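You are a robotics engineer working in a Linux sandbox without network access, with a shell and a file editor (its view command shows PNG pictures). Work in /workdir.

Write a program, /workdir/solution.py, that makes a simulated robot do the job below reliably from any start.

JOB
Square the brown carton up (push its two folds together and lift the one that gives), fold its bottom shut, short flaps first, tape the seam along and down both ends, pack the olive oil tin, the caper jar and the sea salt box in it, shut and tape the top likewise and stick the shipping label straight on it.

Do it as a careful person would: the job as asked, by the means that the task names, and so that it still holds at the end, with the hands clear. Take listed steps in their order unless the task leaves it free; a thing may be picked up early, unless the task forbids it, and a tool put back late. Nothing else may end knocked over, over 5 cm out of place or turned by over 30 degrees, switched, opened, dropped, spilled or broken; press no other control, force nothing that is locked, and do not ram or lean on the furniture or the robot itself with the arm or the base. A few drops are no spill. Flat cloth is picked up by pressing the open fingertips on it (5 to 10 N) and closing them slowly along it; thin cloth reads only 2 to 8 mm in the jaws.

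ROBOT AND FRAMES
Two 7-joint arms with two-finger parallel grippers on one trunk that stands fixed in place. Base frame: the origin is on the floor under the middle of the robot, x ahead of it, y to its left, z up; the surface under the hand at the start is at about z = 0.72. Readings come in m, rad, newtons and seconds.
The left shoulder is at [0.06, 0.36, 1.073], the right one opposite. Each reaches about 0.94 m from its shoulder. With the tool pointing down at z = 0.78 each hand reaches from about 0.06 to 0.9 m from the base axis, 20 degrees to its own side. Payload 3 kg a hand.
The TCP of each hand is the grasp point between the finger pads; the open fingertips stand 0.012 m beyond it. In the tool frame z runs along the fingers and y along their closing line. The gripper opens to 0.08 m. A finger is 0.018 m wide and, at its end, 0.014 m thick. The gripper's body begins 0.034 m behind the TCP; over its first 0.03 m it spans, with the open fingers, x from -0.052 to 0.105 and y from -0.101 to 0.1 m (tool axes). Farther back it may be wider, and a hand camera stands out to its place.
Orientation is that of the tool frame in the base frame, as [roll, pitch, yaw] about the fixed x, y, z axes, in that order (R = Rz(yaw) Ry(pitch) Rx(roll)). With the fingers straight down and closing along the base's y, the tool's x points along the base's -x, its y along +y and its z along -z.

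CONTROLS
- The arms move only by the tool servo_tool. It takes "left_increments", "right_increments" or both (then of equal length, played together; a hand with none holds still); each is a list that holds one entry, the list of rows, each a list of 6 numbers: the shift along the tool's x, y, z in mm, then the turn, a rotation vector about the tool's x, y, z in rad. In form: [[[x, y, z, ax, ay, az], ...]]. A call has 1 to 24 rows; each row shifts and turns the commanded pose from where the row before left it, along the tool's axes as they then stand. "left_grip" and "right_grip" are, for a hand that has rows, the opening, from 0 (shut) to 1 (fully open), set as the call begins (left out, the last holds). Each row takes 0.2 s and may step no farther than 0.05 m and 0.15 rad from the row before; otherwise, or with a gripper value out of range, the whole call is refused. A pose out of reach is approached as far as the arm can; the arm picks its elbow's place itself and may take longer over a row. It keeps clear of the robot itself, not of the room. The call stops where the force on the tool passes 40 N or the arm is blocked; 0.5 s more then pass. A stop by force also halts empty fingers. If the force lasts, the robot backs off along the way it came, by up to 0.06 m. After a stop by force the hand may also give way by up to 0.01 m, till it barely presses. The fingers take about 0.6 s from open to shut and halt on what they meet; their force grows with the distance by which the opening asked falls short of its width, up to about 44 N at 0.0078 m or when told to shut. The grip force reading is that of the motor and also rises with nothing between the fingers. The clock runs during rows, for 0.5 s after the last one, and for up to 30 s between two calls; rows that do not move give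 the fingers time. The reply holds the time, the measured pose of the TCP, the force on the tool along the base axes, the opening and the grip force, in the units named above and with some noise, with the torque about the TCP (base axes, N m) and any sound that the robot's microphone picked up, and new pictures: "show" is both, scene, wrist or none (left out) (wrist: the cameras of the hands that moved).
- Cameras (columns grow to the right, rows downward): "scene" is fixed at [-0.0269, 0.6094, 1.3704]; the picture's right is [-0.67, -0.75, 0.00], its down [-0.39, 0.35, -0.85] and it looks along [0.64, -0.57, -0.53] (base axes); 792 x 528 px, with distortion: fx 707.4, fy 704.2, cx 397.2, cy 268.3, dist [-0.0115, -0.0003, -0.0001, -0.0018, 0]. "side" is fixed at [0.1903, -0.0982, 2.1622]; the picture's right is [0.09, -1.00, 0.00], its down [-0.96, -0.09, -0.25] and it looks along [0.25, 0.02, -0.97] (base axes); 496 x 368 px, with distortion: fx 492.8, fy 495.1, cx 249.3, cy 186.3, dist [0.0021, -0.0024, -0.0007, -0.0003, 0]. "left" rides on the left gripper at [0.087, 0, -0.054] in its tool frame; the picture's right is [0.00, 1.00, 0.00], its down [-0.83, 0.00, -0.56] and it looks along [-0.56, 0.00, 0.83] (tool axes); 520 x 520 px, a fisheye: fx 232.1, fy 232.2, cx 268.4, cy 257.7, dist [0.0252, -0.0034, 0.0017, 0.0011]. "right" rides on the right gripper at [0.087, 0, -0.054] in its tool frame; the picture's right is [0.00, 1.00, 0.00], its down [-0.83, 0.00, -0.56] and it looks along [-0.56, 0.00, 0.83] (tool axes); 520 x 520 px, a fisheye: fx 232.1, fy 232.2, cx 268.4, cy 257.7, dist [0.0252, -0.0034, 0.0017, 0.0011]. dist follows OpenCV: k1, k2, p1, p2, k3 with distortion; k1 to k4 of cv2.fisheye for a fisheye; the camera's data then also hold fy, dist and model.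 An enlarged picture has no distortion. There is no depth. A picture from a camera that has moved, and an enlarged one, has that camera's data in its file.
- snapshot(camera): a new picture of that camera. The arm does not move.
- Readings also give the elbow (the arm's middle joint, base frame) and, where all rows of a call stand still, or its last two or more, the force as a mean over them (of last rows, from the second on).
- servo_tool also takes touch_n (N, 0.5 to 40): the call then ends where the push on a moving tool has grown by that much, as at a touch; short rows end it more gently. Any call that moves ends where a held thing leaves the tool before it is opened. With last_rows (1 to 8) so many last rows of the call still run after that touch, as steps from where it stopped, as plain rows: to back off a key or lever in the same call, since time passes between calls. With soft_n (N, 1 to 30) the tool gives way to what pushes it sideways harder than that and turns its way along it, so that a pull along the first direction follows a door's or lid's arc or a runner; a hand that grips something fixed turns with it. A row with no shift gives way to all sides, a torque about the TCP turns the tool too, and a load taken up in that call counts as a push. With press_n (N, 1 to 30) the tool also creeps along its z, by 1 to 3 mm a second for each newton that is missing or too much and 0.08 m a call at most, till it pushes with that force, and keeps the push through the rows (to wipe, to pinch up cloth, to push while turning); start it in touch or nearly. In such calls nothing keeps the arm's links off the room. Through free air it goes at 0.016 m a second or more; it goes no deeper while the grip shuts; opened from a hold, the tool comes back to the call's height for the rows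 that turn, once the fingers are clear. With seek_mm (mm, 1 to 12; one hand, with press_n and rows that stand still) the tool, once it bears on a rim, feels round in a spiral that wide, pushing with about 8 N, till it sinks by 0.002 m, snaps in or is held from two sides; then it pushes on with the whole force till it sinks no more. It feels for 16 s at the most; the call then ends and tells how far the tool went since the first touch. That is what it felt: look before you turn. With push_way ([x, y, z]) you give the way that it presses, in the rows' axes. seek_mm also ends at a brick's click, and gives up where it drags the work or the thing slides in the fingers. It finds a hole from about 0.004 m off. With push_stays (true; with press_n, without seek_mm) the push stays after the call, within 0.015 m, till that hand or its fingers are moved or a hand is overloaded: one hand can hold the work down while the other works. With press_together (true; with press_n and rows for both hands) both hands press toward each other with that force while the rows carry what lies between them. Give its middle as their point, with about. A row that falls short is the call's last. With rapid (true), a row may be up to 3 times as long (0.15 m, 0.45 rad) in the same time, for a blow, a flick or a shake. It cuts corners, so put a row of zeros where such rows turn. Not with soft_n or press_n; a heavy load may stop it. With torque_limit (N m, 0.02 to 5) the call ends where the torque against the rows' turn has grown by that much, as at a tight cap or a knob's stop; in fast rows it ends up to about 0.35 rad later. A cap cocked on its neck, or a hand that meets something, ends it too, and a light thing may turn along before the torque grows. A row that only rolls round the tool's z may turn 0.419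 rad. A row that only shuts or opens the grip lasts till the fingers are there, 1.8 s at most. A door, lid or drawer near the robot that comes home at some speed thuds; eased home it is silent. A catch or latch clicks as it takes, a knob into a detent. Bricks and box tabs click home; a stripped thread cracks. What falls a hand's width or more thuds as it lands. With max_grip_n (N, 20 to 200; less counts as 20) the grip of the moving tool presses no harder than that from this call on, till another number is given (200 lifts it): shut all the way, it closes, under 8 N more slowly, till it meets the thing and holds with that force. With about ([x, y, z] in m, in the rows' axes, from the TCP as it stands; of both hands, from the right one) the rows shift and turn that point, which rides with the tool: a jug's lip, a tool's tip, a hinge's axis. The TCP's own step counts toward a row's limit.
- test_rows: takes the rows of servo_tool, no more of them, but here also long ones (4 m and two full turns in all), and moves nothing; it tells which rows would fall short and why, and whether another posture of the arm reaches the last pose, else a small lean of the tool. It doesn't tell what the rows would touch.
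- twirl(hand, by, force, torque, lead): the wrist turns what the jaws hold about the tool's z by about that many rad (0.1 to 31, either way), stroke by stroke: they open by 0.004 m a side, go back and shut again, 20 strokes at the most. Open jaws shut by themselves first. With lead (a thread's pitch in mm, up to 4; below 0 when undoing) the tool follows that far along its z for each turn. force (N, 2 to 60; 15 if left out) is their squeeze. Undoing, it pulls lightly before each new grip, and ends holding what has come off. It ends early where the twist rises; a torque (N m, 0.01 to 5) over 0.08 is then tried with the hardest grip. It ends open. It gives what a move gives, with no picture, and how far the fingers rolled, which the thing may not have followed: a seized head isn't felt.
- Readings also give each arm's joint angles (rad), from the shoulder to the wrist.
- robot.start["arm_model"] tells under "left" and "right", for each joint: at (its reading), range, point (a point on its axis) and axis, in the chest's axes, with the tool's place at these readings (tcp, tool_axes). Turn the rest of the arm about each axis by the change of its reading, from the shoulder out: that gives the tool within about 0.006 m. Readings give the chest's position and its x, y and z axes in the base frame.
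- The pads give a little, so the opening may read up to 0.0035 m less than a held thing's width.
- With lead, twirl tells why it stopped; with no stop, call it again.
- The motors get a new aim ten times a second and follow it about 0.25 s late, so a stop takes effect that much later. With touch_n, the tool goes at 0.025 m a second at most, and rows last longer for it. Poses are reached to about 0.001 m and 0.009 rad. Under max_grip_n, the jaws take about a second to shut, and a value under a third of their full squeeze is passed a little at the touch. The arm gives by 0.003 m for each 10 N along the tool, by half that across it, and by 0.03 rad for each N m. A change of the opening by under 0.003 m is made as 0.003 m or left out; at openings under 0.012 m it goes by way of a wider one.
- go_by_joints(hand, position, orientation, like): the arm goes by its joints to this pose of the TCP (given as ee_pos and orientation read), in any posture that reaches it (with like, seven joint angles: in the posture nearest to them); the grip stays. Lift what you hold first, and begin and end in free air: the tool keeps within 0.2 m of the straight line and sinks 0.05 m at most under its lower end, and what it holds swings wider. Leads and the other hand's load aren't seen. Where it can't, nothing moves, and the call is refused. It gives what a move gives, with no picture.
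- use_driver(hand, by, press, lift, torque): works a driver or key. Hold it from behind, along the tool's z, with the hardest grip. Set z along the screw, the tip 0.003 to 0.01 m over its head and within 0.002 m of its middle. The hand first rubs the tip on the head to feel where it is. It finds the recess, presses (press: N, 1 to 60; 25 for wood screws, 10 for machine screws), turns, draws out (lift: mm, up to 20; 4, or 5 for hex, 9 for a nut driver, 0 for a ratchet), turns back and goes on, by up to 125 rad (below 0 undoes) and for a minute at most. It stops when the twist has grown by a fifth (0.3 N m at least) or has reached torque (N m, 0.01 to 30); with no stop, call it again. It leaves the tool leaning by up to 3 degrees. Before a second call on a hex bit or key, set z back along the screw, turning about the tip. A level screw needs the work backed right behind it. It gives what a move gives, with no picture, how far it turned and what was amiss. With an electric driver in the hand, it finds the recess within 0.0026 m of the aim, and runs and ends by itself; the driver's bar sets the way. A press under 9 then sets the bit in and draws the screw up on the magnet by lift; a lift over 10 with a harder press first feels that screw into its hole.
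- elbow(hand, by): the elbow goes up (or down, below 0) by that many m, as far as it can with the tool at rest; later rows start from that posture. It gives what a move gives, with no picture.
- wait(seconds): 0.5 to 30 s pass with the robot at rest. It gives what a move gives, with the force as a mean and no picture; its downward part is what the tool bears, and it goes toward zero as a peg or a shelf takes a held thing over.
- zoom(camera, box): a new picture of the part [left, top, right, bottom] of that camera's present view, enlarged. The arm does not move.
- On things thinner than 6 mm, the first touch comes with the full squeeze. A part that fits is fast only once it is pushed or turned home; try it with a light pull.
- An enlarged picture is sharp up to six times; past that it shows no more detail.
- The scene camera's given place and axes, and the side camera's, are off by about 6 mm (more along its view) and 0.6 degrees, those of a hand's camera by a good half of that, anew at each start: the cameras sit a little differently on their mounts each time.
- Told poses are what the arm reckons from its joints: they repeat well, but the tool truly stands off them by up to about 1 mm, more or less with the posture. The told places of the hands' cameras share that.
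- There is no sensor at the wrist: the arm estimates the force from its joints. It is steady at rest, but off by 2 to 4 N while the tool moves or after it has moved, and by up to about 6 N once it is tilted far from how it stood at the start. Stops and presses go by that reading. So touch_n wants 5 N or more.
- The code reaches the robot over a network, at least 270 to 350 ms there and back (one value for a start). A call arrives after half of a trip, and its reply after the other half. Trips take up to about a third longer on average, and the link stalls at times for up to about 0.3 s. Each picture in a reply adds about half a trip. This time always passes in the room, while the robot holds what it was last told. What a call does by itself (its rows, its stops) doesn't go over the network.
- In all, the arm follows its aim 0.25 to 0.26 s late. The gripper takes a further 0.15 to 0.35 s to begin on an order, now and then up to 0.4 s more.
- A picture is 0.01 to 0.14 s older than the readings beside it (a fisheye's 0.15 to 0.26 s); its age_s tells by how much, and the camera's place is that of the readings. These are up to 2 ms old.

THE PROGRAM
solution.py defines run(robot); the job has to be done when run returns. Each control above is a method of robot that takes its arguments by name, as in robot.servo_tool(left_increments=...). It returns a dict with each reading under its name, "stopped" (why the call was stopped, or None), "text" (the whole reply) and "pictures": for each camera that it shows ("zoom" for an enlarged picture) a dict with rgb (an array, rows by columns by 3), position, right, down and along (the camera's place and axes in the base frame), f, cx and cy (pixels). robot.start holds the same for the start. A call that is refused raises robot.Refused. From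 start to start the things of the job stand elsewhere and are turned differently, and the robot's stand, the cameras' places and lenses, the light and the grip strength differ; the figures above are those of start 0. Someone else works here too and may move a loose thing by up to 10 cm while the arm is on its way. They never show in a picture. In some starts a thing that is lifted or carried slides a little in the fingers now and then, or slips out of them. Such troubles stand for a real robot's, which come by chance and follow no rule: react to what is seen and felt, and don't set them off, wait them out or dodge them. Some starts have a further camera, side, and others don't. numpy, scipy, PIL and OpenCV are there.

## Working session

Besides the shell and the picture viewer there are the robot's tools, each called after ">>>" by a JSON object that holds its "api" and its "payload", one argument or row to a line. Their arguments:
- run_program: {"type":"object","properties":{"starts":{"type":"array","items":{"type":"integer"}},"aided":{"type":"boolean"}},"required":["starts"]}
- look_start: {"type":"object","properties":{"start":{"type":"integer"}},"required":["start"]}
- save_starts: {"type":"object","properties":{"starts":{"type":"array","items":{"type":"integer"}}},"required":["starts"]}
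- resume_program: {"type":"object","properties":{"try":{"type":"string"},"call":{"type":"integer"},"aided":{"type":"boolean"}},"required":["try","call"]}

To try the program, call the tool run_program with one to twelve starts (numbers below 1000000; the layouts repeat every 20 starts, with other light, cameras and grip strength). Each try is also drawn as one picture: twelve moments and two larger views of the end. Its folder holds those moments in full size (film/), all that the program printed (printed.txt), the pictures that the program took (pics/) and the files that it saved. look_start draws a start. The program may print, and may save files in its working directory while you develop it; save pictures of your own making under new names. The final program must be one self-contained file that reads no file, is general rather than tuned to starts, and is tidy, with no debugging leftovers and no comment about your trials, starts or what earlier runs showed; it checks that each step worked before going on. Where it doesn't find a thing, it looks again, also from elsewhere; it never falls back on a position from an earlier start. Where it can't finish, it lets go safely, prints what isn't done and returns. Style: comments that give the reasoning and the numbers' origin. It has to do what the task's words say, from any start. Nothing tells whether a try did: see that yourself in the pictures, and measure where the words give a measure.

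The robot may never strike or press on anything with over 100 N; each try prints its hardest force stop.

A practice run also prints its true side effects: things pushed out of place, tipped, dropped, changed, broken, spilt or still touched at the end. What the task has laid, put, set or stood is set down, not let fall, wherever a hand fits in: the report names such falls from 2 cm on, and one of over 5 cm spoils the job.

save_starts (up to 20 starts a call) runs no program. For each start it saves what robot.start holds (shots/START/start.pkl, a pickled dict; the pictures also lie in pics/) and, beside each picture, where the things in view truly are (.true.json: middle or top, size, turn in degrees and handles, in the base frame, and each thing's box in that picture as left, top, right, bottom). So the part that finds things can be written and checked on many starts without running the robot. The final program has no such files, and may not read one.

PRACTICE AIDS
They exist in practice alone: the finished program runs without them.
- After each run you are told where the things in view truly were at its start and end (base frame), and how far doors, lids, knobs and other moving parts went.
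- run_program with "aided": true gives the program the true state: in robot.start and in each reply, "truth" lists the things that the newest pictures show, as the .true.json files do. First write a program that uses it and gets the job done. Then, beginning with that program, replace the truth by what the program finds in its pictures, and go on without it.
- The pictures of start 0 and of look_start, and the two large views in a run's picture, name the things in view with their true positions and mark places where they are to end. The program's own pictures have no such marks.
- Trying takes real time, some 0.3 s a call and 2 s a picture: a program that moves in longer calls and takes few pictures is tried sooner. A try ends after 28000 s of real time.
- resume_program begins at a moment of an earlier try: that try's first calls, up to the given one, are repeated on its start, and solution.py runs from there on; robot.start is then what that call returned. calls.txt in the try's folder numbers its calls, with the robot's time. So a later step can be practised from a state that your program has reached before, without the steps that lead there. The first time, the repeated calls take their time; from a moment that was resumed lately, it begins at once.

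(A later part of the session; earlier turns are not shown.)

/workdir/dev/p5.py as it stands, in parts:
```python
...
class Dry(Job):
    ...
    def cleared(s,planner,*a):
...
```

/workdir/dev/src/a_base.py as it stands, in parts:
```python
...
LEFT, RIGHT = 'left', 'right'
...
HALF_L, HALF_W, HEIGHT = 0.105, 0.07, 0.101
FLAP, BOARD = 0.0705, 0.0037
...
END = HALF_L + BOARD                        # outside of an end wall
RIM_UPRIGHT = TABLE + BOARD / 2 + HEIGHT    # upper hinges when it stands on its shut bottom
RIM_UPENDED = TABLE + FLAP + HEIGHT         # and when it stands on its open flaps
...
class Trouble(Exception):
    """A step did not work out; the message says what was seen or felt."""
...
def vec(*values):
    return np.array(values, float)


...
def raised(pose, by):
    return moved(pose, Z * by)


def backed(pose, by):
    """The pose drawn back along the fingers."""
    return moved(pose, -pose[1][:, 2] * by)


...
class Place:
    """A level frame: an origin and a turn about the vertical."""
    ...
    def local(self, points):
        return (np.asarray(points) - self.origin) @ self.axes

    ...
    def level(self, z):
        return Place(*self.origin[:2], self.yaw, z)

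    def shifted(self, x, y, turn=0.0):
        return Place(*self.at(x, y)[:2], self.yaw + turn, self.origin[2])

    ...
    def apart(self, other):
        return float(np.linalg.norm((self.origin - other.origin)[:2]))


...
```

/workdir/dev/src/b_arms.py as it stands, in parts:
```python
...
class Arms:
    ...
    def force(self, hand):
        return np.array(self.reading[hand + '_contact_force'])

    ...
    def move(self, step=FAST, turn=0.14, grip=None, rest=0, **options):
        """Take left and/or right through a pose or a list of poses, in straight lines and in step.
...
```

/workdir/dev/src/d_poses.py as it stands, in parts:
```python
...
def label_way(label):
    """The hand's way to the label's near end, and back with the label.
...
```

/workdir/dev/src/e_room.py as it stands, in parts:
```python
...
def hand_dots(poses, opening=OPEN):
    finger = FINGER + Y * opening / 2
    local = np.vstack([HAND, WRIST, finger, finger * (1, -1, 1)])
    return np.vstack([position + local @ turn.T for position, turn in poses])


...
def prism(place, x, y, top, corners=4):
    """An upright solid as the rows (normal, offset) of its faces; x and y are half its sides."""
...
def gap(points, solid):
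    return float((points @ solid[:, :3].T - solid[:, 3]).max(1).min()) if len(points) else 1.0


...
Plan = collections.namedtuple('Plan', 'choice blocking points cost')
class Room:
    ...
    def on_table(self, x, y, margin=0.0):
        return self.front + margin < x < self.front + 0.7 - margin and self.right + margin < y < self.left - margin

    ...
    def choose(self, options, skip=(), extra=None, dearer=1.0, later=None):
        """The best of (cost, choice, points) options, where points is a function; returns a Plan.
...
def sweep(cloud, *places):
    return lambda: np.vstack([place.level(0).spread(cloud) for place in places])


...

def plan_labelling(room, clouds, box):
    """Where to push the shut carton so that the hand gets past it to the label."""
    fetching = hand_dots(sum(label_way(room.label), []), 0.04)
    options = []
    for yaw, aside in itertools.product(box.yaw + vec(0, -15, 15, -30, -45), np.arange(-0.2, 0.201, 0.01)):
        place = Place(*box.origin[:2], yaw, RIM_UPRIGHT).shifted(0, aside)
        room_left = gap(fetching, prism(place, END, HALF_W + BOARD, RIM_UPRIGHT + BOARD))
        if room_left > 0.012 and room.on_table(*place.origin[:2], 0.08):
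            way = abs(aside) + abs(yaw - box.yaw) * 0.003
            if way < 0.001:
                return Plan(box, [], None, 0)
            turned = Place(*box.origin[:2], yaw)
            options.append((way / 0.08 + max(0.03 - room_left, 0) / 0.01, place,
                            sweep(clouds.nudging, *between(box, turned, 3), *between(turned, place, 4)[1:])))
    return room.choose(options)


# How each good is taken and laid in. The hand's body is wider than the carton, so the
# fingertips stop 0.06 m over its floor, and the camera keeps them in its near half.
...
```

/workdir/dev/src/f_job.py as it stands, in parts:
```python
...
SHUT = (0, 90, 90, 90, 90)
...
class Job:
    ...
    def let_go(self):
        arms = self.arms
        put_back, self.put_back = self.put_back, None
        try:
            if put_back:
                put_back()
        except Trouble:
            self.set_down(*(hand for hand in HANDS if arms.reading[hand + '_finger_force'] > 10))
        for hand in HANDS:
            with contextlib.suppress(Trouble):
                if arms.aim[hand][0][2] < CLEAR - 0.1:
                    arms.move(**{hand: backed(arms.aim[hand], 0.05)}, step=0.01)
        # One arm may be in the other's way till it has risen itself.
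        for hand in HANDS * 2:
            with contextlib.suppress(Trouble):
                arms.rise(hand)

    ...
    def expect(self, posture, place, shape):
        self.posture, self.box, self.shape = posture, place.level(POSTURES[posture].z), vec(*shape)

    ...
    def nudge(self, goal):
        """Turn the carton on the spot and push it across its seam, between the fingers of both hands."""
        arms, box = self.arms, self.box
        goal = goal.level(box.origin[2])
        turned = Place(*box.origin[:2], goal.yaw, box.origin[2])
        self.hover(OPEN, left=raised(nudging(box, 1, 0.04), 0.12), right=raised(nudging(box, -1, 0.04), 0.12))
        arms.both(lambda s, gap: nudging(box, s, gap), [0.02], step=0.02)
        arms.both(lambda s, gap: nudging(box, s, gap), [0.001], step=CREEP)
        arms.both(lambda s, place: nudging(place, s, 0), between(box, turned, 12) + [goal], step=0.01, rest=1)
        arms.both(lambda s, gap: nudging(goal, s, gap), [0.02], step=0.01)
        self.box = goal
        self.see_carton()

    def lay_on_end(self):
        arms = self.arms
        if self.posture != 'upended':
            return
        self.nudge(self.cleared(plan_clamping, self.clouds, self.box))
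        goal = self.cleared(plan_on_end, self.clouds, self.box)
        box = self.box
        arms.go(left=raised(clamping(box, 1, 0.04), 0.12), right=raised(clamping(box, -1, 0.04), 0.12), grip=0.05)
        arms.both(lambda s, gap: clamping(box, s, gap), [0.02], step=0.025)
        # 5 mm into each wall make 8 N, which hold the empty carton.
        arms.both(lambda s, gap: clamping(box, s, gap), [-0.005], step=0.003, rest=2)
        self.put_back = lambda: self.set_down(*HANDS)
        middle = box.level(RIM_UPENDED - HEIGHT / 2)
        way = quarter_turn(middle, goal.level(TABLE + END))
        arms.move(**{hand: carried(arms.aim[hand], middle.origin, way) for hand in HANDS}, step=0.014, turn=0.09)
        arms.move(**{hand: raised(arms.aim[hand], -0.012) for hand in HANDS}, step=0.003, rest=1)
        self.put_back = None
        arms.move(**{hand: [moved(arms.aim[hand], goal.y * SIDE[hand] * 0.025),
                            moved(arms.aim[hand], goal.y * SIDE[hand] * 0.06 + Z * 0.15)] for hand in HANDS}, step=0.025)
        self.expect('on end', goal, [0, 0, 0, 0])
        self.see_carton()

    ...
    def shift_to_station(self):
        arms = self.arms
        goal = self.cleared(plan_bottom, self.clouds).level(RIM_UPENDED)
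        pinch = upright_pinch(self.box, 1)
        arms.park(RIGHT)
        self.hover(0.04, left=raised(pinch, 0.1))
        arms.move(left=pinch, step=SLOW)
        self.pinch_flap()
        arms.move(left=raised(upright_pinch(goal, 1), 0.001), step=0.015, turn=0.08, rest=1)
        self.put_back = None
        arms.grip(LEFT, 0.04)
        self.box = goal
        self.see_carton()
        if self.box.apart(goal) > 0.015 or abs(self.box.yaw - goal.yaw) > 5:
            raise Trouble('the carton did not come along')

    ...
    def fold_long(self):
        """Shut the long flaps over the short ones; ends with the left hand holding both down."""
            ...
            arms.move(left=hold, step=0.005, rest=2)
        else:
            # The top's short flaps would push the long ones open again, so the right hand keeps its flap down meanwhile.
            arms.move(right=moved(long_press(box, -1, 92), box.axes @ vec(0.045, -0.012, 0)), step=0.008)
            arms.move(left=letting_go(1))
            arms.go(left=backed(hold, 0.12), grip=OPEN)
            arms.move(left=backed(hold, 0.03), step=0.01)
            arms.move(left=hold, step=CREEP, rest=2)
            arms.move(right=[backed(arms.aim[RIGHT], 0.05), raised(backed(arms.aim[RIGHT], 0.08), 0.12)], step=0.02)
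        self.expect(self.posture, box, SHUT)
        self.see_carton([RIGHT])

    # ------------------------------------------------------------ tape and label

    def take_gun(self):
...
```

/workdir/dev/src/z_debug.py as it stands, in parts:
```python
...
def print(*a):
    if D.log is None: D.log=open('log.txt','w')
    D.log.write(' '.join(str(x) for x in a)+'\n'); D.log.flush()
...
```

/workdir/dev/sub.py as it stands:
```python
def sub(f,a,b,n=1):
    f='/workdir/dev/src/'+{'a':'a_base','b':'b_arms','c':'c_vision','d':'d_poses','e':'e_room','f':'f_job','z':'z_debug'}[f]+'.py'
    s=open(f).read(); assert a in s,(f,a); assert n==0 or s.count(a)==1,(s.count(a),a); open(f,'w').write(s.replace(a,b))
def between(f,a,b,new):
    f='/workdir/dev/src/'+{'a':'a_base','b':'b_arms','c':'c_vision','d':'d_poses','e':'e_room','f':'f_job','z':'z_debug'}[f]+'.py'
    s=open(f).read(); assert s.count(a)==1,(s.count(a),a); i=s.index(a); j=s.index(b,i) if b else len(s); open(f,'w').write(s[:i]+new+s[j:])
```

View /tmp/a.jpg

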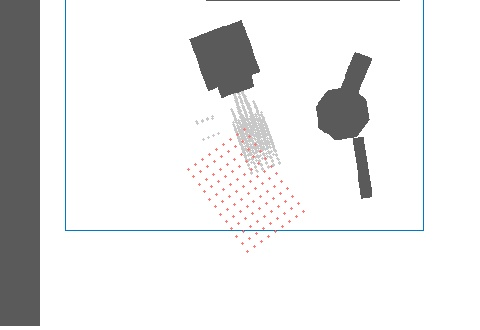

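```bash
cd /workdir/dev; python - <<'EOF'
from sub import *
between('e','def plan_labelling(','# How each good is taken','''def pushing(clouds, box, place):
    """The points that the carton and the hands pass as it is turned on the spot and pushed to that place."""
    turned = Place(*box.origin[:2], place.yaw)
    return sweep(clouds.nudging, *between(box, turned, 3), *between(turned, place, 6)[1:])


def plan_return(room, clouds, box, goal):
    """The first of two pushes across the seam that bring the carton to goal; for this one it is turned off the goal's yaw."""
    along = goal.local(box.origin)[0]
    places = [Place(*box.origin[:2], goal.yaw - turn).shifted(0, -along / math.sin(math.radians(turn))) for turn in (60, 45, 30, -20)]
    return room.choose([(place.apart(box) / 0.08, place, pushing(clouds, box, place))
                        for place in places if room.on_table(*place.origin[:2], 0.05)])


def plan_labelling(room, clouds, box):
    """Where to push the shut carton so that the hand gets past it to the label."""
    fetching = hand_dots(sum(label_way(room.label), []), 0.04)
    options = []
    for yaw, aside in itertools.product(box.yaw + vec(0, -15, 15, -30, -45), np.arange(-0.3, 0.301, 0.01)):
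        place = Place(*box.origin[:2], yaw, RIM_UPRIGHT).shifted(0, aside)
        room_left = gap(fetching, prism(place, END, HALF_W + BOARD, RIM_UPRIGHT + BOARD))
        if room_left > 0.012 and room.on_table(*place.origin[:2], 0.06):
            way = abs(aside) + abs(yaw - box.yaw) * 0.003
            if way < 0.001:
                return Plan(box, [], None, 0)
            overhang = max(room.front + END - place.origin[0], 0)
            options.append((way / 0.08 + max(0.03 - room_left, 0) / 0.01 + overhang / 0.03, place, pushing(clouds, box, place)))
    return room.choose(options)


''')
sub('f','''            arms.move(right=[backed(arms.aim[RIGHT], 0.05), raised(backed(arms.aim[RIGHT], 0.08), 0.12)], step=0.02)
        self.expect(self.posture, box, SHUT)
''','''            arms.move(right=[backed(arms.aim[RIGHT], 0.05), raised(backed(arms.aim[RIGHT], 0.08), 0.12)], step=0.02)
        # Shut flaps push back with 10 to 20 N; one that is stuck on the other's edge stands 20 mm higher.
        if arms.force(LEFT)[2] > 25:
            raise Trouble('the long flaps jam')
        self.expect(self.posture, box, SHUT)
''')
sub('f','''    def lay_on_end(self):''','''    def return_to(self, goal):
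        """The gun can be worked only within 20 mm and 8 degrees of the planned place."""
        if self.box.apart(goal) > 0.02 or abs(self.box.yaw - goal.yaw) > 8:
            if abs(goal.local(self.box.origin)[0]) > 0.012:
                self.nudge(self.cleared(plan_return, self.clouds, self.box, goal))
            self.nudge(goal)

    def lay_on_end(self):''')
sub('f','''        goal = self.cleared(plan_bottom, self.clouds).level(RIM_UPENDED)
''','''        self.station = goal = self.cleared(plan_bottom, self.clouds).level(RIM_UPENDED)
''')
sub('f','''        arms = self.arms
        if min(self.shape[2], self.shape[4]) < 80:
            self.fold_long()''','''        arms = self.arms
        self.return_to(self.station if self.posture == 'upended' else self.packing_place)
        if min(self.shape[2], self.shape[4]) < 80:
            self.fold_long()''')
EOF
for i in 0 1 2 3; do python p5.py $(seq $((i*5)) $((i*5+4))) > /tmp/p5_$i.txt 2>&1 & done; wait; cat /tmp/p5_?.txt | sed 's/squ.*) lab/ lab/' | cut -c1-130 | tr '\n' ';'; grep -h -A1 "^\[14\]" ../runs/07[046]*/log.txt | head -5; for d in ../runs/07[046]*; do python - $d <<'EOF'
import re,sys,math
l=open(sys.argv[1]+'/log.txt').read()
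if '[14]' in l:
    a=l[:l.index('[14]')]; t=re.findall(r'plan_top \((\S+)\)',a)[-1]; s=re.findall(r'see \((\S+)\)',a)[-1]; print(sys.argv[1][8:],t,s)
EOF
done
```

```text
 0  lab(460,-133,42)  19s; 1 [tin>(389,143,225)] lab(486,-259,13)  34s; 2  lab(482,-177,38)  16s; 3 [jar>(599,46,0)] lab(524,-311,25)  36s; 4  lab(516,-210,46)  22s; 5  lab(528,-271,42)  10s; 6 [jar>(695,95,0)] lab(452,-138,43)  29s; 7 [jar>(542,112,-45)] lab(493,-284,31)  27s; 8 [jar>(724,137,-90)] lab(420,-144,48)  35s; 9 [jar>(375,-32,-90)] lab(527,-354,27)  23s;10 [tin>(664,204,-119)][box>(754,129,-108)] lab(410,-201,7)  54s;11  lab(493,-284,31)  18s;12 [tin>(760,191,-97)]squ(422,-34,-5) sli sho bot cla on_ top pic(0, -15, 0) pic(75, 16, 0) pic(0, 0, 0)<lids8> lab(541,-183,53)  ;13  lab(472,-259,16)  12s;14  lab(502,-231,19)  16s;15  lab(529,38,-9)  10s;16  lab(475,-298,33)  12s;17 [jar>(512,100,0)] lab(508,-296,27)  27s;18 squ(418,-111,-12)< tin4> sli sho bot cla on_ top<eder6> pic(0, -15, 0) pic(105, 16, 0) pic(180, 0, 15)<eder8> lab(483,-239,35) ;19 [tin>(428,145,211)] lab(558,-284,37)  26s;[14] shutting and taping the top #335 t764
  hover v338l (0.1,-0.1) -0.1 a0.90 b0.01
--
[14] shutting and taping the top #379 t857
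  hover v382l (0.9,-0.3) -0.2 a0.88 b0.00
070_start1 446,-128,44.4 443,-128,45.8
070_start13 437,-133,45.7 431,-131,48.0
070_start5 454,-189,41.8 454,-185,42.5
070_start6 454,-123,43.1 453,-120,44.0
074_start2 491,-173,36.5 501,-173,31.8
076_start10 397,-92,52.3 392,-90,52.1
076_start15 500,-195,34.4 503,-192,34.9
076_start17 450,-178,42.8 449,-179,44.2
076_start18 410,-110,50.1 406,-110,51.7
076_start8 411,-95,49.9 406,-92,50.5
```

```bash
cd /workdir/dev; python - <<'EOF'
from sub import *
sub('f','''        goal = goal.level(box.origin[2])
        turned = Place(*box.origin[:2], goal.yaw, box.origin[2])
''','''        turned = Place(*box.origin[:2], goal.yaw, box.origin[2])
        goal = turned.shifted(0, turned.local(goal.origin)[1])
''')
EOF
./B last=6
```

```text
(no output)
```

>>> {"api": "run_program", "payload": {
  "starts": [4,8,10,15,2,19],
  "aided": true
}}

```text
start 4: the program ran to its end; ended at 416 s after 165 calls; force stops 0; side effects: none; picture: runs/077_start4/film.png
truly, at the start (base frame, m): brown carton middle [0.552, -0.034, 0.722], turned -95.0 degrees; olive oil tin middle [0.421, 0.143, 0.74], turned -178.0 degrees; brown carton inside top [0.508, -0.03, 0.793], turned -95.0 degrees; caper jar middle [0.358, 0.236, 0.753], turned 135.0 degrees; sea salt box middle [0.583, 0.157, 0.74], turned -43.0 degrees; shipping label middle [0.704, 0.076, 0.795], turned -69.0 degrees; green lid middle [0.463, 0.365, 0.732], turned -90.0 degrees; blue lid middle [0.548, 0.365, 0.732], turned -90.0 degrees; black lid middle [0.378, 0.365, 0.732], turned -90.0 degrees; yellow stopper middle [0.633, 0.365, 0.733], turned -90.0 degrees; oregano pot middle [0.463, 0.44, 0.743], turned -90.0 degrees; salt pot middle [0.548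, 0.44, 0.743], turned -90.0 degrees; brown carton back top flap middle [0.626, -0.181, 0.731], turned to 0.0 degrees (shut 90.0, open 0.0); oil cruet middle [0.633, 0.44, 0.767], turned -90.0 degrees; brown carton back wall middle [0.54, -0.173, 0.731], turned to 178.0 degrees (shut 90.0, open 0.0); pepper pot middle [0.378, 0.44, 0.743], turned -90.0 degrees
truly, at the end (base frame, m): brown carton middle [0.396, -0.086, 0.841], turned -137.0 degrees; olive oil tin middle [0.421, 0.143, 0.74], turned -178.0 degrees; brown carton inside top [0.444, -0.138, 0.886], turned -137.0 degrees; caper jar middle [0.358, 0.236, 0.753], turned 135.0 degrees; sea salt box middle [0.583, 0.157, 0.74], turned -43.0 degrees; shipping label middle [0.704, 0.076, 0.795], turned -69.0 degrees; brown carton right bottom flap middle [0.392, -0.188, 0.888], turned to 90.0 degrees (shut 90.0, open 0.0); brown carton left bottom flap middle [0.495, -0.09, 0.888], turned to 90.0 degrees (shut 90.0, open 0.0); brown carton right wall middle [0.365, -0.212, 0.841], turned to 88.7 degrees (shut 90.0, open 0.0); brown carton back bottom flap middle [0.467, -0.167, 0.892], turned to 90.3 degrees (shut 90.0, open 0.0); brown carton left wall middle [0.522, -0.067, 0.841], turned to 88.7 degrees (shut 90.0, open 0.0); brown carton front bottom flap middle [0.42, -0.112, 0.892], turned to 90.3 degrees (shut 90.0, open 0.0); brown carton back wall middle [0.491, -0.193, 0.841], turned to 91.3 degrees (shut 90.0, open 0.0); brown carton right top flap middle [0.365, -0.212, 0.759], turned to -0.0 degrees (shut 90.0, open 0.0); brown carton left top flap middle [0.522, -0.067, 0.759], turned to 0.0 degrees (shut 90.0, open 0.0); brown carton back top flap middle [0.491, -0.192, 0.755], turned to 1.5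 degrees (shut 90.0, open 0.0)
truly, parts that move: brown carton back top flap turns from 90 (shut) to 0 (open) degrees: 0 at the start, -1.9 to 1.5 on the way, 1.5 at the end; brown carton back wall turns from 90 (shut) to 0 (open) degrees: 178 at the start, 81.2 to 178 on the way, 91.3 at the end; brown carton left bottom flap turns from 90 (shut) to 0 (open) degrees: 0 at the start, 0 to 145 on the way, 90 at the end; brown carton front bottom flap turns from 90 (shut) to 0 (open) degrees: 0 at the start, -0.3 to 90.3 on the way, 90.3 at the end; brown carton left wall turns from 90 (shut) to 0 (open) degrees: 2 at the start, 2 to 98.9 on the way, 88.7 at the end; brown carton back bottom flap turns from 90 (shut) to 0 (open) degrees: 0 at the start, -1.4 to 90.3 on the way, 90.3 at the end; brown carton left top flap turns from 90 (shut) to 0 (open) degrees: 0 at the start, 0 to 0 on the way, 0 at the end; brown carton front top flap turns from 90 (shut) to 0 (open) degrees: 0 at the start, 0 to 4.5 on the way, 1.8 at the end

start 8: the program ran to its end; ended at 490 s after 200 calls; force stops 0; side effects: none; picture: runs/077_start8/film.png
truly, at the start (base frame, m): brown carton middle [0.481, -0.05, 0.722], turned -98.0 degrees; olive oil tin middle [0.334, 0.145, 0.74], turned -129.0 degrees; brown carton inside top [0.437, -0.044, 0.793], turned -98.0 degrees; caper jar middle [0.472, 0.142, 0.753], turned -36.0 degrees; sea salt box middle [0.615, 0.115, 0.74], turned 12.0 degrees; shipping label middle [0.656, -0.008, 0.795], turned -108.0 degrees; oil cruet middle [0.583, 0.34, 0.767], turned -90.0 degrees; yellow stopper middle [0.583, 0.265, 0.733], turned -90.0 degrees; salt pot middle [0.498, 0.34, 0.743], turned -90.0 degrees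; blue lid middle [0.498, 0.265, 0.732], turned -90.0 degrees; oregano pot middle [0.413, 0.34, 0.743], turned -90.0 degrees; brown carton back wall middle [0.461, -0.188, 0.731], turned to 178.0 degrees (shut 90.0, open 0.0); green lid middle [0.413, 0.265, 0.732], turned -90.0 degrees; brown carton back top flap middle [0.547, -0.2, 0.731], turned to 0.0 degrees (shut 90.0, open 0.0); tray leaflet middle [0.807, 0.43, 0.853], turned -90.0 degrees; brown carton right wall middle [0.456, -0.223, 0.724], turned to 2.0 degrees (shut 90.0, open 0.0)
truly, at the end (base frame, m): brown carton middle [0.423, -0.123, 0.841], turned -140.0 degrees; olive oil tin middle [0.334, 0.145, 0.74], turned -129.0 degrees; brown carton inside top [0.469, -0.178, 0.886], turned -140.0 degrees; caper jar middle [0.725, 0.138, 0.753], turned -36.0 degrees; sea salt box middle [0.615, 0.115, 0.74], turned 12.0 degrees; shipping label middle [0.656, -0.008, 0.795], turned -108.0 degrees; brown carton right bottom flap middle [0.413, -0.227, 0.888], turned to 90.0 degrees (shut 90.0, open 0.0); brown carton left bottom flap middle [0.52, -0.133, 0.888], turned to 90.0 degrees (shut 90.0, open 0.0); brown carton right wall middle [0.385, -0.249, 0.841], turned to 87.3 degrees (shut 90.0, open 0.0); brown carton left wall middle [0.548, -0.111, 0.841], turned to 87.3 degrees (shut 90.0, open 0.0); brown carton front bottom flap middle [0.446, -0.15, 0.892], turned to 90.3 degrees (shut 90.0, open 0.0); brown carton back bottom flap middle [0.488, -0.209, 0.892], turned to 90.3 degrees (shut 90.0, open 0.0); brown carton back wall middle [0.511, -0.237, 0.841], turned to 92.7 degrees (shut 90.0, open 0.0); brown carton right top flap middle [0.385, -0.248, 0.759], turned to -0.0 degrees (shut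 90.0, open 0.0); brown carton left top flap middle [0.548, -0.111, 0.759], turned to 0.0 degrees (shut 90.0, open 0.0); red tape gun middle [0.468, -0.404, 0.749], turned 31.0 degrees
truly, parts that move: brown carton back wall turns from 90 (shut) to 0 (open) degrees: 178 at the start, 81.7 to 178 on the way, 92.7 at the end; brown carton back top flap turns from 90 (shut) to 0 (open) degrees: 0 at the start, -1.7 to 1.2 on the way, 1.2 at the end; brown carton right wall turns from 90 (shut) to 0 (open) degrees: 2 at the start, 2 to 98.3 on the way, 87.3 at the end; brown carton left bottom flap turns from 90 (shut) to 0 (open) degrees: 0 at the start, 0 to 144.9 on the way, 90 at the end; brown carton front bottom flap turns from 90 (shut) to 0 (open) degrees: 0 at the start, -0.4 to 90.4 on the way, 90.3 at the end; brown carton left wall turns from 90 (shut) to 0 (open) degrees: 2 at the start, 2 to 98.3 on the way, 87.3 at the end; brown carton back bottom flap turns from 90 (shut) to 0 (open) degrees: 0 at the start, -1.5 to 90.4 on the way, 90.3 at the end; brown carton left top flap turns from 90 (shut) to 0 (open) degrees: 0 at the start, 0 to 0 on the way, 0 at the end

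start 10: the program ran to its end; ended at 606 s after 270 calls; force stops 0; side effects: none; picture: runs/077_start10/film.png
truly, at the start (base frame, m): brown carton middle [0.37, -0.022, 0.722], turned -97.0 degrees; olive oil tin middle [0.323, 0.198, 0.74], turned -58.0 degrees; brown carton inside top [0.325, -0.017, 0.793], turned -97.0 degrees; caper jar middle [0.515, 0.251, 0.753], turned 34.0 degrees; sea salt box middle [0.532, 0.127, 0.74], turned 140.0 degrees; shipping label middle [0.607, -0.014, 0.795], turned -85.0 degrees; yellow stopper middle [0.583, 0.365, 0.733], turned -90.0 degrees; oil cruet middle [0.583, 0.44, 0.767], turned -90.0 degrees; blue lid middle [0.498, 0.365, 0.732], turned -90.0 degrees; salt pot middle [0.498, 0.44, 0.743], turned -90.0 degrees; green lid middle [0.413, 0.365, 0.732], turned -90.0 degrees; oregano pot middle [0.413, 0.44, 0.743], turned -90.0 degrees; tray leaflet middle [0.807, 0.53, 0.853], turned -90.0 degrees; brown carton back top flap middle [0.438, -0.172, 0.731], turned to 0.0 degrees (shut 90.0, open 0.0); label feeder middle [0.633, -0.012, 0.757], turned -85.0 degrees; brown carton right top flap middle [0.43, -0.206, 0.724], turned to -0.0 degrees (shut 90.0, open 0.0)
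truly, at the end (base frame, m): brown carton middle [0.4, -0.037, 0.841], turned -179.0 degrees; olive oil tin middle [0.323, 0.248, 0.74], turned -17.0 degrees; brown carton inside top [0.402, -0.109, 0.886], turned -179.0 degrees; caper jar middle [0.515, 0.251, 0.753], turned 34.0 degrees; sea salt box middle [0.638, 0.147, 0.74], turned 71.0 degrees; shipping label middle [0.607, -0.014, 0.795], turned -85.0 degrees; brown carton front bottom flap middle [0.401, -0.066, 0.914], turned to 53.0 degrees (shut 90.0, open 0.0); brown carton right bottom flap middle [0.327, -0.112, 0.889], turned to 88.9 degrees (shut 90.0, open 0.0); brown carton left bottom flap middle [0.47, -0.106, 0.889], turned to 88.7 degrees (shut 90.0, open 0.0); brown carton back bottom flap middle [0.396, -0.152, 0.914], turned to 53.2 degrees (shut 90.0, open 0.0); brown carton right wall middle [0.292, -0.112, 0.841], turned to 87.2 degrees (shut 90.0, open 0.0); brown carton left wall middle [0.505, -0.107, 0.841], turned to 87.2 degrees (shut 90.0, open 0.0); brown carton front top flap middle [0.4, -0.038, 0.755], turned to 1.3 degrees (shut 90.0, open 0.0); brown carton back wall middle [0.397, -0.181, 0.841], turned to 92.8 degrees (shut 90.0, open 0.0); brown carton right top flap middle [0.292, -0.112, 0.759], turned to -0.0 degrees (shut 90.0, open 0.0); brown carton left top flap middle [0.505, -0.107, 0.759], turned to 0.0 degrees (shut 90.0, open 0.0)
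truly, parts that move: brown carton back top flap turns from 90 (shut) to 0 (open) degrees: 0 at the start, -2 to 2 on the way, 0.7 at the end; brown carton right top flap turns from 90 (shut) to 0 (open) degrees: -0 at the start, -0 to -0 on the way, -0 at the end; brown carton left bottom flap turns from 90 (shut) to 0 (open) degrees: 0 at the start, 0 to 138.2 on the way, 88.7 at the end; brown carton front bottom flap turns from 90 (shut) to 0 (open) degrees: 0 at the start, -0.1 to 90.3 on the way, 53 at the end; brown carton left wall turns from 90 (shut) to 0 (open) degrees: 2 at the start, 2 to 98.7 on the way, 87.2 at the end; brown carton back bottom flap turns from 90 (shut) to 0 (open) degrees: 0 at the start, -1.3 to 90.3 on the way, 53.2 at the end; brown carton left top flap turns from 90 (shut) to 0 (open) degrees: 0 at the start, 0 to 0 on the way, 0 at the end; brown carton back wall turns from 90 (shut) to 0 (open) degrees: 178 at the start, 81.3 to 178 on the way, 92.8 at the end

start 15: the program ran to its end; ended at 367 s after 152 calls; force stops 0; side effects: none; picture: runs/077_start15/film.png
truly, at the start (base frame, m): brown carton middle [0.549, -0.057, 0.722], turned -105.0 degrees; olive oil tin middle [0.543, 0.179, 0.74], turned -160.0 degrees; brown carton inside top [0.506, -0.045, 0.793], turned -105.0 degrees; caper jar middle [0.679, 0.097, 0.753], turned 161.0 degrees; sea salt box middle [0.836, 0.061, 0.74], turned -172.0 degrees; shipping label middle [0.753, -0.163, 0.795], turned -70.0 degrees; black lid middle [0.478, 0.265, 0.732], turned -90.0 degrees; pepper pot middle [0.478, 0.34, 0.743], turned -90.0 degrees; brown carton back wall middle [0.511, -0.192, 0.731], turned to 178.0 degrees (shut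 90.0, open 0.0); green lid middle [0.563, 0.265, 0.732], turned -90.0 degrees; oregano pot middle [0.563, 0.34, 0.743], turned -90.0 degrees; brown carton back bottom flap middle [0.428, -0.169, 0.731], turned to 0.0 degrees (shut 90.0, open 0.0); brown carton right wall middle [0.502, -0.226, 0.724], turned to 2.0 degrees (shut 90.0, open 0.0); brown carton right bottom flap middle [0.422, -0.204, 0.724], turned to -0.0 degrees (shut 90.0, open 0.0); brown carton back top flap middle [0.594, -0.215, 0.731], turned to 0.0 degrees (shut 90.0, open 0.0); brown carton right top flap middle [0.581, -0.248, 0.724], turned to -0.0 degrees (shut 90.0, open 0.0)
truly, at the end (base frame, m): brown carton middle [0.455, -0.16, 0.841], turned -142.0 degrees; olive oil tin middle [0.543, 0.179, 0.74], turned -160.0 degrees; brown carton inside top [0.499, -0.217, 0.886], turned -142.0 degrees; caper jar middle [0.679, 0.097, 0.753], turned 161.0 degrees; sea salt box middle [0.836, 0.061, 0.74], turned -172.0 degrees; shipping label middle [0.753, -0.163, 0.795], turned -70.0 degrees; brown carton right bottom flap middle [0.442, -0.263, 0.888], turned to 90.0 degrees (shut 90.0, open 0.0); brown carton left bottom flap middle [0.553, -0.174, 0.888], turned to 90.0 degrees (shut 90.0, open 0.0); brown carton right wall middle [0.413, -0.284, 0.841], turned to 88.1 degrees (shut 90.0, open 0.0); brown carton left wall middle [0.581, -0.153, 0.841], turned to 88.1 degrees (shut 90.0, open 0.0); brown carton front bottom flap middle [0.477, -0.188, 0.892], turned to 90.3 degrees (shut 90.0, open 0.0); brown carton back bottom flap middle [0.518, -0.248, 0.892], turned to 90.3 degrees (shut 90.0, open 0.0); brown carton back wall middle [0.54, -0.276, 0.841], turned to 91.9 degrees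 (shut 90.0, open 0.0); brown carton right top flap middle [0.413, -0.284, 0.759], turned to -0.0 degrees (shut 90.0, open 0.0); brown carton left top flap middle [0.581, -0.153, 0.759], turned to 0.0 degrees (shut 90.0, open 0.0); brown carton front top flap middle [0.455, -0.161, 0.755], turned to 1.6 degrees (shut 90.0, open 0.0)
truly, parts that move: brown carton back wall turns from 90 (shut) to 0 (open) degrees: 178 at the start, 81 to 178 on the way, 91.9 at the end; brown carton back bottom flap turns from 90 (shut) to 0 (open) degrees: 0 at the start, -1.3 to 90.3 on the way, 90.3 at the end; brown carton right wall turns from 90 (shut) to 0 (open) degrees: 2 at the start, 2 to 99 on the way, 88.1 at the end; brown carton right bottom flap turns from 90 (shut) to 0 (open) degrees: -0 at the start, -0 to 138 on the way, 90 at the end; brown carton back top flap turns from 90 (shut) to 0 (open) degrees: 0 at the start, -2.1 to 1.5 on the way, 1.5 at the end; brown carton right top flap turns from 90 (shut) to 0 (open) degrees: -0 at the start, -0 to -0 on the way, -0 at the end; brown carton left bottom flap turns from 90 (shut) to 0 (open) degrees: 0 at the start, 0 to 146.7 on the way, 90 at the end; brown carton front bottom flap turns from 90 (shut) to 0 (open) degrees: 0 at the start, -0.5 to 90.3 on the way, 90.3 at the end

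start 2: the program ran to its end; ended at 395 s after 165 calls; force stops 0; side effects: none; picture: runs/077_start2/film.png
truly, at the start (base frame, m): brown carton middle [0.532, -0.028, 0.722], turned -72.0 degrees; olive oil tin middle [0.485, 0.247, 0.74], turned 9.0 degrees; brown carton inside top [0.49, -0.042, 0.793], turned -72.0 degrees; caper jar middle [0.587, 0.157, 0.753], turned -26.0 degrees; sea salt box middle [0.831, 0.198, 0.74], turned 160.0 degrees; shipping label middle [0.747, 0.074, 0.795], turned -87.0 degrees; brown carton back wall middle [0.575, -0.161, 0.731], turned to 178.0 degrees (shut 90.0, open 0.0); brown carton back top flap middle [0.657, -0.135, 0.731], turned to 0.0 degrees (shut 90.0, open 0.0); brown carton right wall middle [0.586, -0.195, 0.724], turned to 2.0 degrees (shut 90.0, open 0.0); brown carton right top flap middle [0.664, -0.17, 0.724], turned to -0.0 degrees (shut 90.0, open 0.0); brown carton back bottom flap middle [0.493, -0.188, 0.731], turned to 0.0 degrees (shut 90.0, open 0.0); brown carton right bottom flap middle [0.507, -0.22, 0.724], turned to -0.0 degrees (shut 90.0, open 0.0); brown carton front top flap middle [0.614, -0.002, 0.722], turned to 0.0 degrees (shut 90.0, open 0.0); brown carton left wall middle [0.521, 0.005, 0.728], turned to 2.0 degrees (shut 90.0, open 0.0); brown carton left top flap middle [0.6, 0.031, 0.728], turned to 0.0 degrees (shut 90.0, open 0.0); brown carton front bottom flap middle [0.45, -0.054, 0.722], turned to 0.0 degrees (shut 90.0, open 0.0)
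truly, at the end (base frame, m): brown carton middle [0.436, -0.122, 0.841], turned -138.0 degrees; olive oil tin middle [0.485, 0.247, 0.74], turned 9.0 degrees; brown carton inside top [0.483, -0.176, 0.886], turned -138.0 degrees; caper jar middle [0.587, 0.157, 0.753], turned -26.0 degrees; sea salt box middle [0.831, 0.198, 0.74], turned 160.0 degrees; shipping label middle [0.747, 0.074, 0.795], turned -87.0 degrees; brown carton right bottom flap middle [0.429, -0.226, 0.888], turned to 90.0 degrees (shut 90.0, open 0.0); brown carton left bottom flap middle [0.534, -0.13, 0.888], turned to 90.0 degrees (shut 90.0, open 0.0); brown carton right wall middle [0.402, -0.249, 0.841], turned to 87.9 degrees (shut 90.0, open 0.0); brown carton left wall middle [0.562, -0.107, 0.841], turned to 87.9 degrees (shut 90.0, open 0.0); brown carton front bottom flap middle [0.459, -0.149, 0.892], turned to 90.3 degrees (shut 90.0, open 0.0); brown carton back bottom flap middle [0.504, -0.206, 0.892], turned to 90.3 degrees (shut 90.0, open 0.0); brown carton back wall middle [0.527, -0.233, 0.841], turned to 92.1 degrees (shut 90.0, open 0.0); brown carton right top flap middle [0.402, -0.248, 0.759], turned to -0.0 degrees (shut 90.0, open 0.0); brown carton left top flap middle [0.562, -0.107, 0.759], turned to 0.0 degrees (shut 90.0, open 0.0); brown carton front top flap middle [0.436, -0.123, 0.755], turned to 1.0 degrees (shut 90.0, open 0.0)
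truly, parts that move: brown carton back wall turns from 90 (shut) to 0 (open) degrees: 178 at the start, 81.5 to 178 on the way, 92.1 at the end; brown carton back top flap turns from 90 (shut) to 0 (open) degrees: 0 at the start, -2.1 to 2.2 on the way, 1.4 at the end; brown carton right wall turns from 90 (shut) to 0 (open) degrees: 2 at the start, 2 to 98.5 on the way, 87.9 at the end; brown carton right top flap turns from 90 (shut) to 0 (open) degrees: -0 at the start, -0 to -0 on the way, -0 at the end; brown carton back bottom flap turns from 90 (shut) to 0 (open) degrees: 0 at the start, -1.3 to 90.4 on the way, 90.3 at the end; brown carton right bottom flap turns from 90 (shut) to 0 (open) degrees: -0 at the start, -0 to 146.8 on the way, 90 at the end; brown carton front top flap turns from 90 (shut) to 0 (open) degrees: 0 at the start, 0 to 3.9 on the way, 1 at the end; brown carton left wall turns from 90 (shut) to 0 (open) degrees: 2 at the start, 2 to 98.5 on the way, 87.9 at the end

start 19: the program ran to its end; ended at 422 s after 172 calls; force stops 0; side effects: none; picture: runs/077_start19/film.png
truly, at the start (base frame, m): brown carton middle [0.547, -0.127, 0.722], turned -88.0 degrees; olive oil tin middle [0.511, 0.083, 0.74], turned -105.0 degrees; brown carton inside top [0.502, -0.128, 0.793], turned -88.0 degrees; caper jar middle [0.617, 0.115, 0.753], turned -128.0 degrees; sea salt box middle [0.771, 0.122, 0.74], turned 164.0 degrees; shipping label middle [0.763, -0.112, 0.795], turned -107.0 degrees; brown carton back bottom flap middle [0.464, -0.269, 0.731], turned to 0.0 degrees (shut 90.0, open 0.0); brown carton back wall middle [0.551, -0.267, 0.731], turned to 178.0 degrees (shut 90.0, open 0.0); brown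 carton right wall middle [0.552, -0.302, 0.724], turned to 2.0 degrees (shut 90.0, open 0.0); brown carton back top flap middle [0.637, -0.265, 0.731], turned to 0.0 degrees (shut 90.0, open 0.0); brown carton front bottom flap middle [0.461, -0.129, 0.722], turned to 0.0 degrees (shut 90.0, open 0.0); brown carton left bottom flap middle [0.464, -0.094, 0.728], turned to 0.0 degrees (shut 90.0, open 0.0); brown carton left wall middle [0.546, -0.092, 0.728], turned to 2.0 degrees (shut 90.0, open 0.0); brown carton front top flap middle [0.633, -0.125, 0.722], turned to 0.0 degrees (shut 90.0, open 0.0); red tape gun middle [0.594, -0.463, 0.749], turned 8.0 degrees; brown carton left top flap middle [0.628, -0.09, 0.728], turned to 0.0 degrees (shut 90.0, open 0.0)
truly, at the end (base frame, m): brown carton middle [0.47, -0.173, 0.841], turned -147.0 degrees; olive oil tin middle [0.424, 0.157, 0.74], turned -150.0 degrees; brown carton inside top [0.508, -0.234, 0.886], turned -147.0 degrees; caper jar middle [0.617, 0.115, 0.753], turned -128.0 degrees; sea salt box middle [0.771, 0.122, 0.74], turned 164.0 degrees; shipping label middle [0.763, -0.112, 0.795], turned -107.0 degrees; brown carton right bottom flap middle [0.447, -0.274, 0.888], turned to 90.0 degrees (shut 90.0, open 0.0); brown carton left bottom flap middle [0.566, -0.196, 0.888], turned to 90.0 degrees (shut 90.0, open 0.0); brown carton right wall middle [0.417, -0.293, 0.841], turned to 88.1 degrees (shut 90.0, open 0.0); brown carton left wall middle [0.597, -0.178, 0.841], turned to 88.1 degrees (shut 90.0, open 0.0); brown carton front bottom flap middle [0.489, -0.204, 0.892], turned to 90.3 degrees (shut 90.0, open 0.0); brown carton back bottom flap middle [0.524, -0.267, 0.892], turned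 to 90.3 degrees (shut 90.0, open 0.0); brown carton back wall middle [0.543, -0.297, 0.841], turned to 91.9 degrees (shut 90.0, open 0.0); brown carton right top flap middle [0.417, -0.293, 0.759], turned to 0.0 degrees (shut 90.0, open 0.0); brown carton left top flap middle [0.597, -0.178, 0.759], turned to 0.0 degrees (shut 90.0, open 0.0); brown carton front top flap middle [0.47, -0.174, 0.755], turned to 1.5 degrees (shut 90.0, open 0.0)
truly, parts that move: brown carton back bottom flap turns from 90 (shut) to 0 (open) degrees: 0 at the start, -1.4 to 90.3 on the way, 90.3 at the end; brown carton back wall turns from 90 (shut) to 0 (open) degrees: 178 at the start, 81.1 to 178 on the way, 91.9 at the end; brown carton right wall turns from 90 (shut) to 0 (open) degrees: 2 at the start, 2 to 98.9 on the way, 88.1 at the end; brown carton back top flap turns from 90 (shut) to 0 (open) degrees: 0 at the start, -1.8 to 1.4 on the way, 1.4 at the end; brown carton front bottom flap turns from 90 (shut) to 0 (open) degrees: 0 at the start, -0.3 to 90.3 on the way, 90.3 at the end; brown carton left bottom flap turns from 90 (shut) to 0 (open) degrees: 0 at the start, 0 to 148.7 on the way, 90 at the end; brown carton left wall turns from 90 (shut) to 0 (open) degrees: 2 at the start, 2 to 98.9 on the way, 88.1 at the end; brown carton front top flap turns from 90 (shut) to 0 (open) degrees: 0 at the start, 0 to 5.3 on the way, 1.5 at the end
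```

```bash
cd /workdir/dev; ./G 77
```

```text
== 077_start2
[5] #98
  gun lifted handle (-12.1,-2.1,0.4) centre (88.3,15.5,0.8) ff38 o22.0
  gun after handle (-13.1,-0.9,0.1) centre (87.0,17.0,1.0) ff38 o22.0
  tape (1.000,0.066,0.068) v164l
DONE t394
== 077_start4
[5] #98
  gun lifted handle (-16.0,0.2,-0.1) centre (83.7,17.3,-1.4) ff21 o22.0
  gun after handle (-15.6,0.6,-1.3) centre (84.5,17.5,-0.3) ff21 o22.0
  tape (1.000,0.068,0.066) v164l
DONE t415
== 077_start8
[1] #8
  #30 moved caper jar (472,142,753)->(725,138,753) yaw-36.0 tilt0
[4] #106
moving it to where it is taped: the carton seems to have been moved
  TROUBLE1 #109 shift_to_station:1889 hover:1566 check_carton:2283 check_carton:1562
[5] #133
  gun lifted handle (-15.8,-0.2,0.3) centre (84.5,17.2,0.6) ff30 o22.0
  gun after handle (-15.8,0.2,-0.2) centre (85.3,17.0,0.8) ff30 o22.0
  tape (1.000,0.066,0.066) v199l
DONE t488
== 077_start10
[1] #8
  #31 moved olive oil tin (323,198,740)->(323,248,740) yaw-17.0 tilt0
  #49 moved sea salt box (532,127,740)->(638,147,740) yaw71.0 tilt0
  #69 FORCE left (2,26,2)
[2] #80
turning its bottom up: the arm cannot turn the carton from where it is
  TROUBLE1 #87 upend:1808 tip_over:1786
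[5] #144
  #176 servo stops so far: 1 | stopped in row 3 (right hand): the arm was blocked (arm near the robot's body); the commanded pose is now the measured one
shutting and taping the bottom: stopped in row 3 (right hand): the arm was blocked (arm near the robot's body); the commanded pose is now the measured one
  TROUBLE2 #176 shut_and_tape:2090 take_gun:2011 move:361
  #181 servo stops so far: 2 | stopped in row 21 (right hand): the force on the tool changed by as much as was asked; the commanded pose now lies on the row's line, as far along as the tool got
  #182 servo stops so far: 2
  #187 go_by stops so far: 2
  #219 moved red tape gun (440,-367,749)->(448,-366,749) yaw14.0 tilt0
  #252 servo left hand out of reach, approached as far as the arm can: row 10 (row 10: joint 3, 6 at its end (1 is at the shoulder); short by 0.007 m and 0.07 rad) | stops so far: 4
shutting and taping the bottom: a pose was out of reach
  TROUBLE4 #252 shut_and_tape:2082 return_to:1829 nudge:1820 both:376 move:361
  TROUBLE5 #261 find_carton:1540 views_round:1488 rise:386 move:361
FAILED #267 Trouble('shutting and taping the bottom failed 4 times')
run:2320 do:1449
== 077_start15
[5] #84
  gun lifted handle (-16.5,0.6,-0.7) centre (84.4,18.0,-1.5) ff45 o22.0
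  gun after handle (-16.9,0.4,-1.2) centre (83.2,17.0,-1.3) ff45 o22.0
  tape (1.000,0.064,0.066) v151l
DONE t366
== 077_start19
[1] #8
  #30 moved olive oil tin (511,83,740)->(424,157,740) yaw-150.0 tilt0
  #50 FORCE left (2,26,6)
  #50 FORCE right (-6,-29,-2)
[5] #104
  gun lifted handle (-14.5,0.5,0.1) centre (86.2,17.5,1.0) ff45 o21.9
  gun after handle (-14.9,0.8,0.1) centre (85.3,17.4,0.2) ff45 o21.9
  tape (1.000,0.066,0.066) v171l
DONE t421
```

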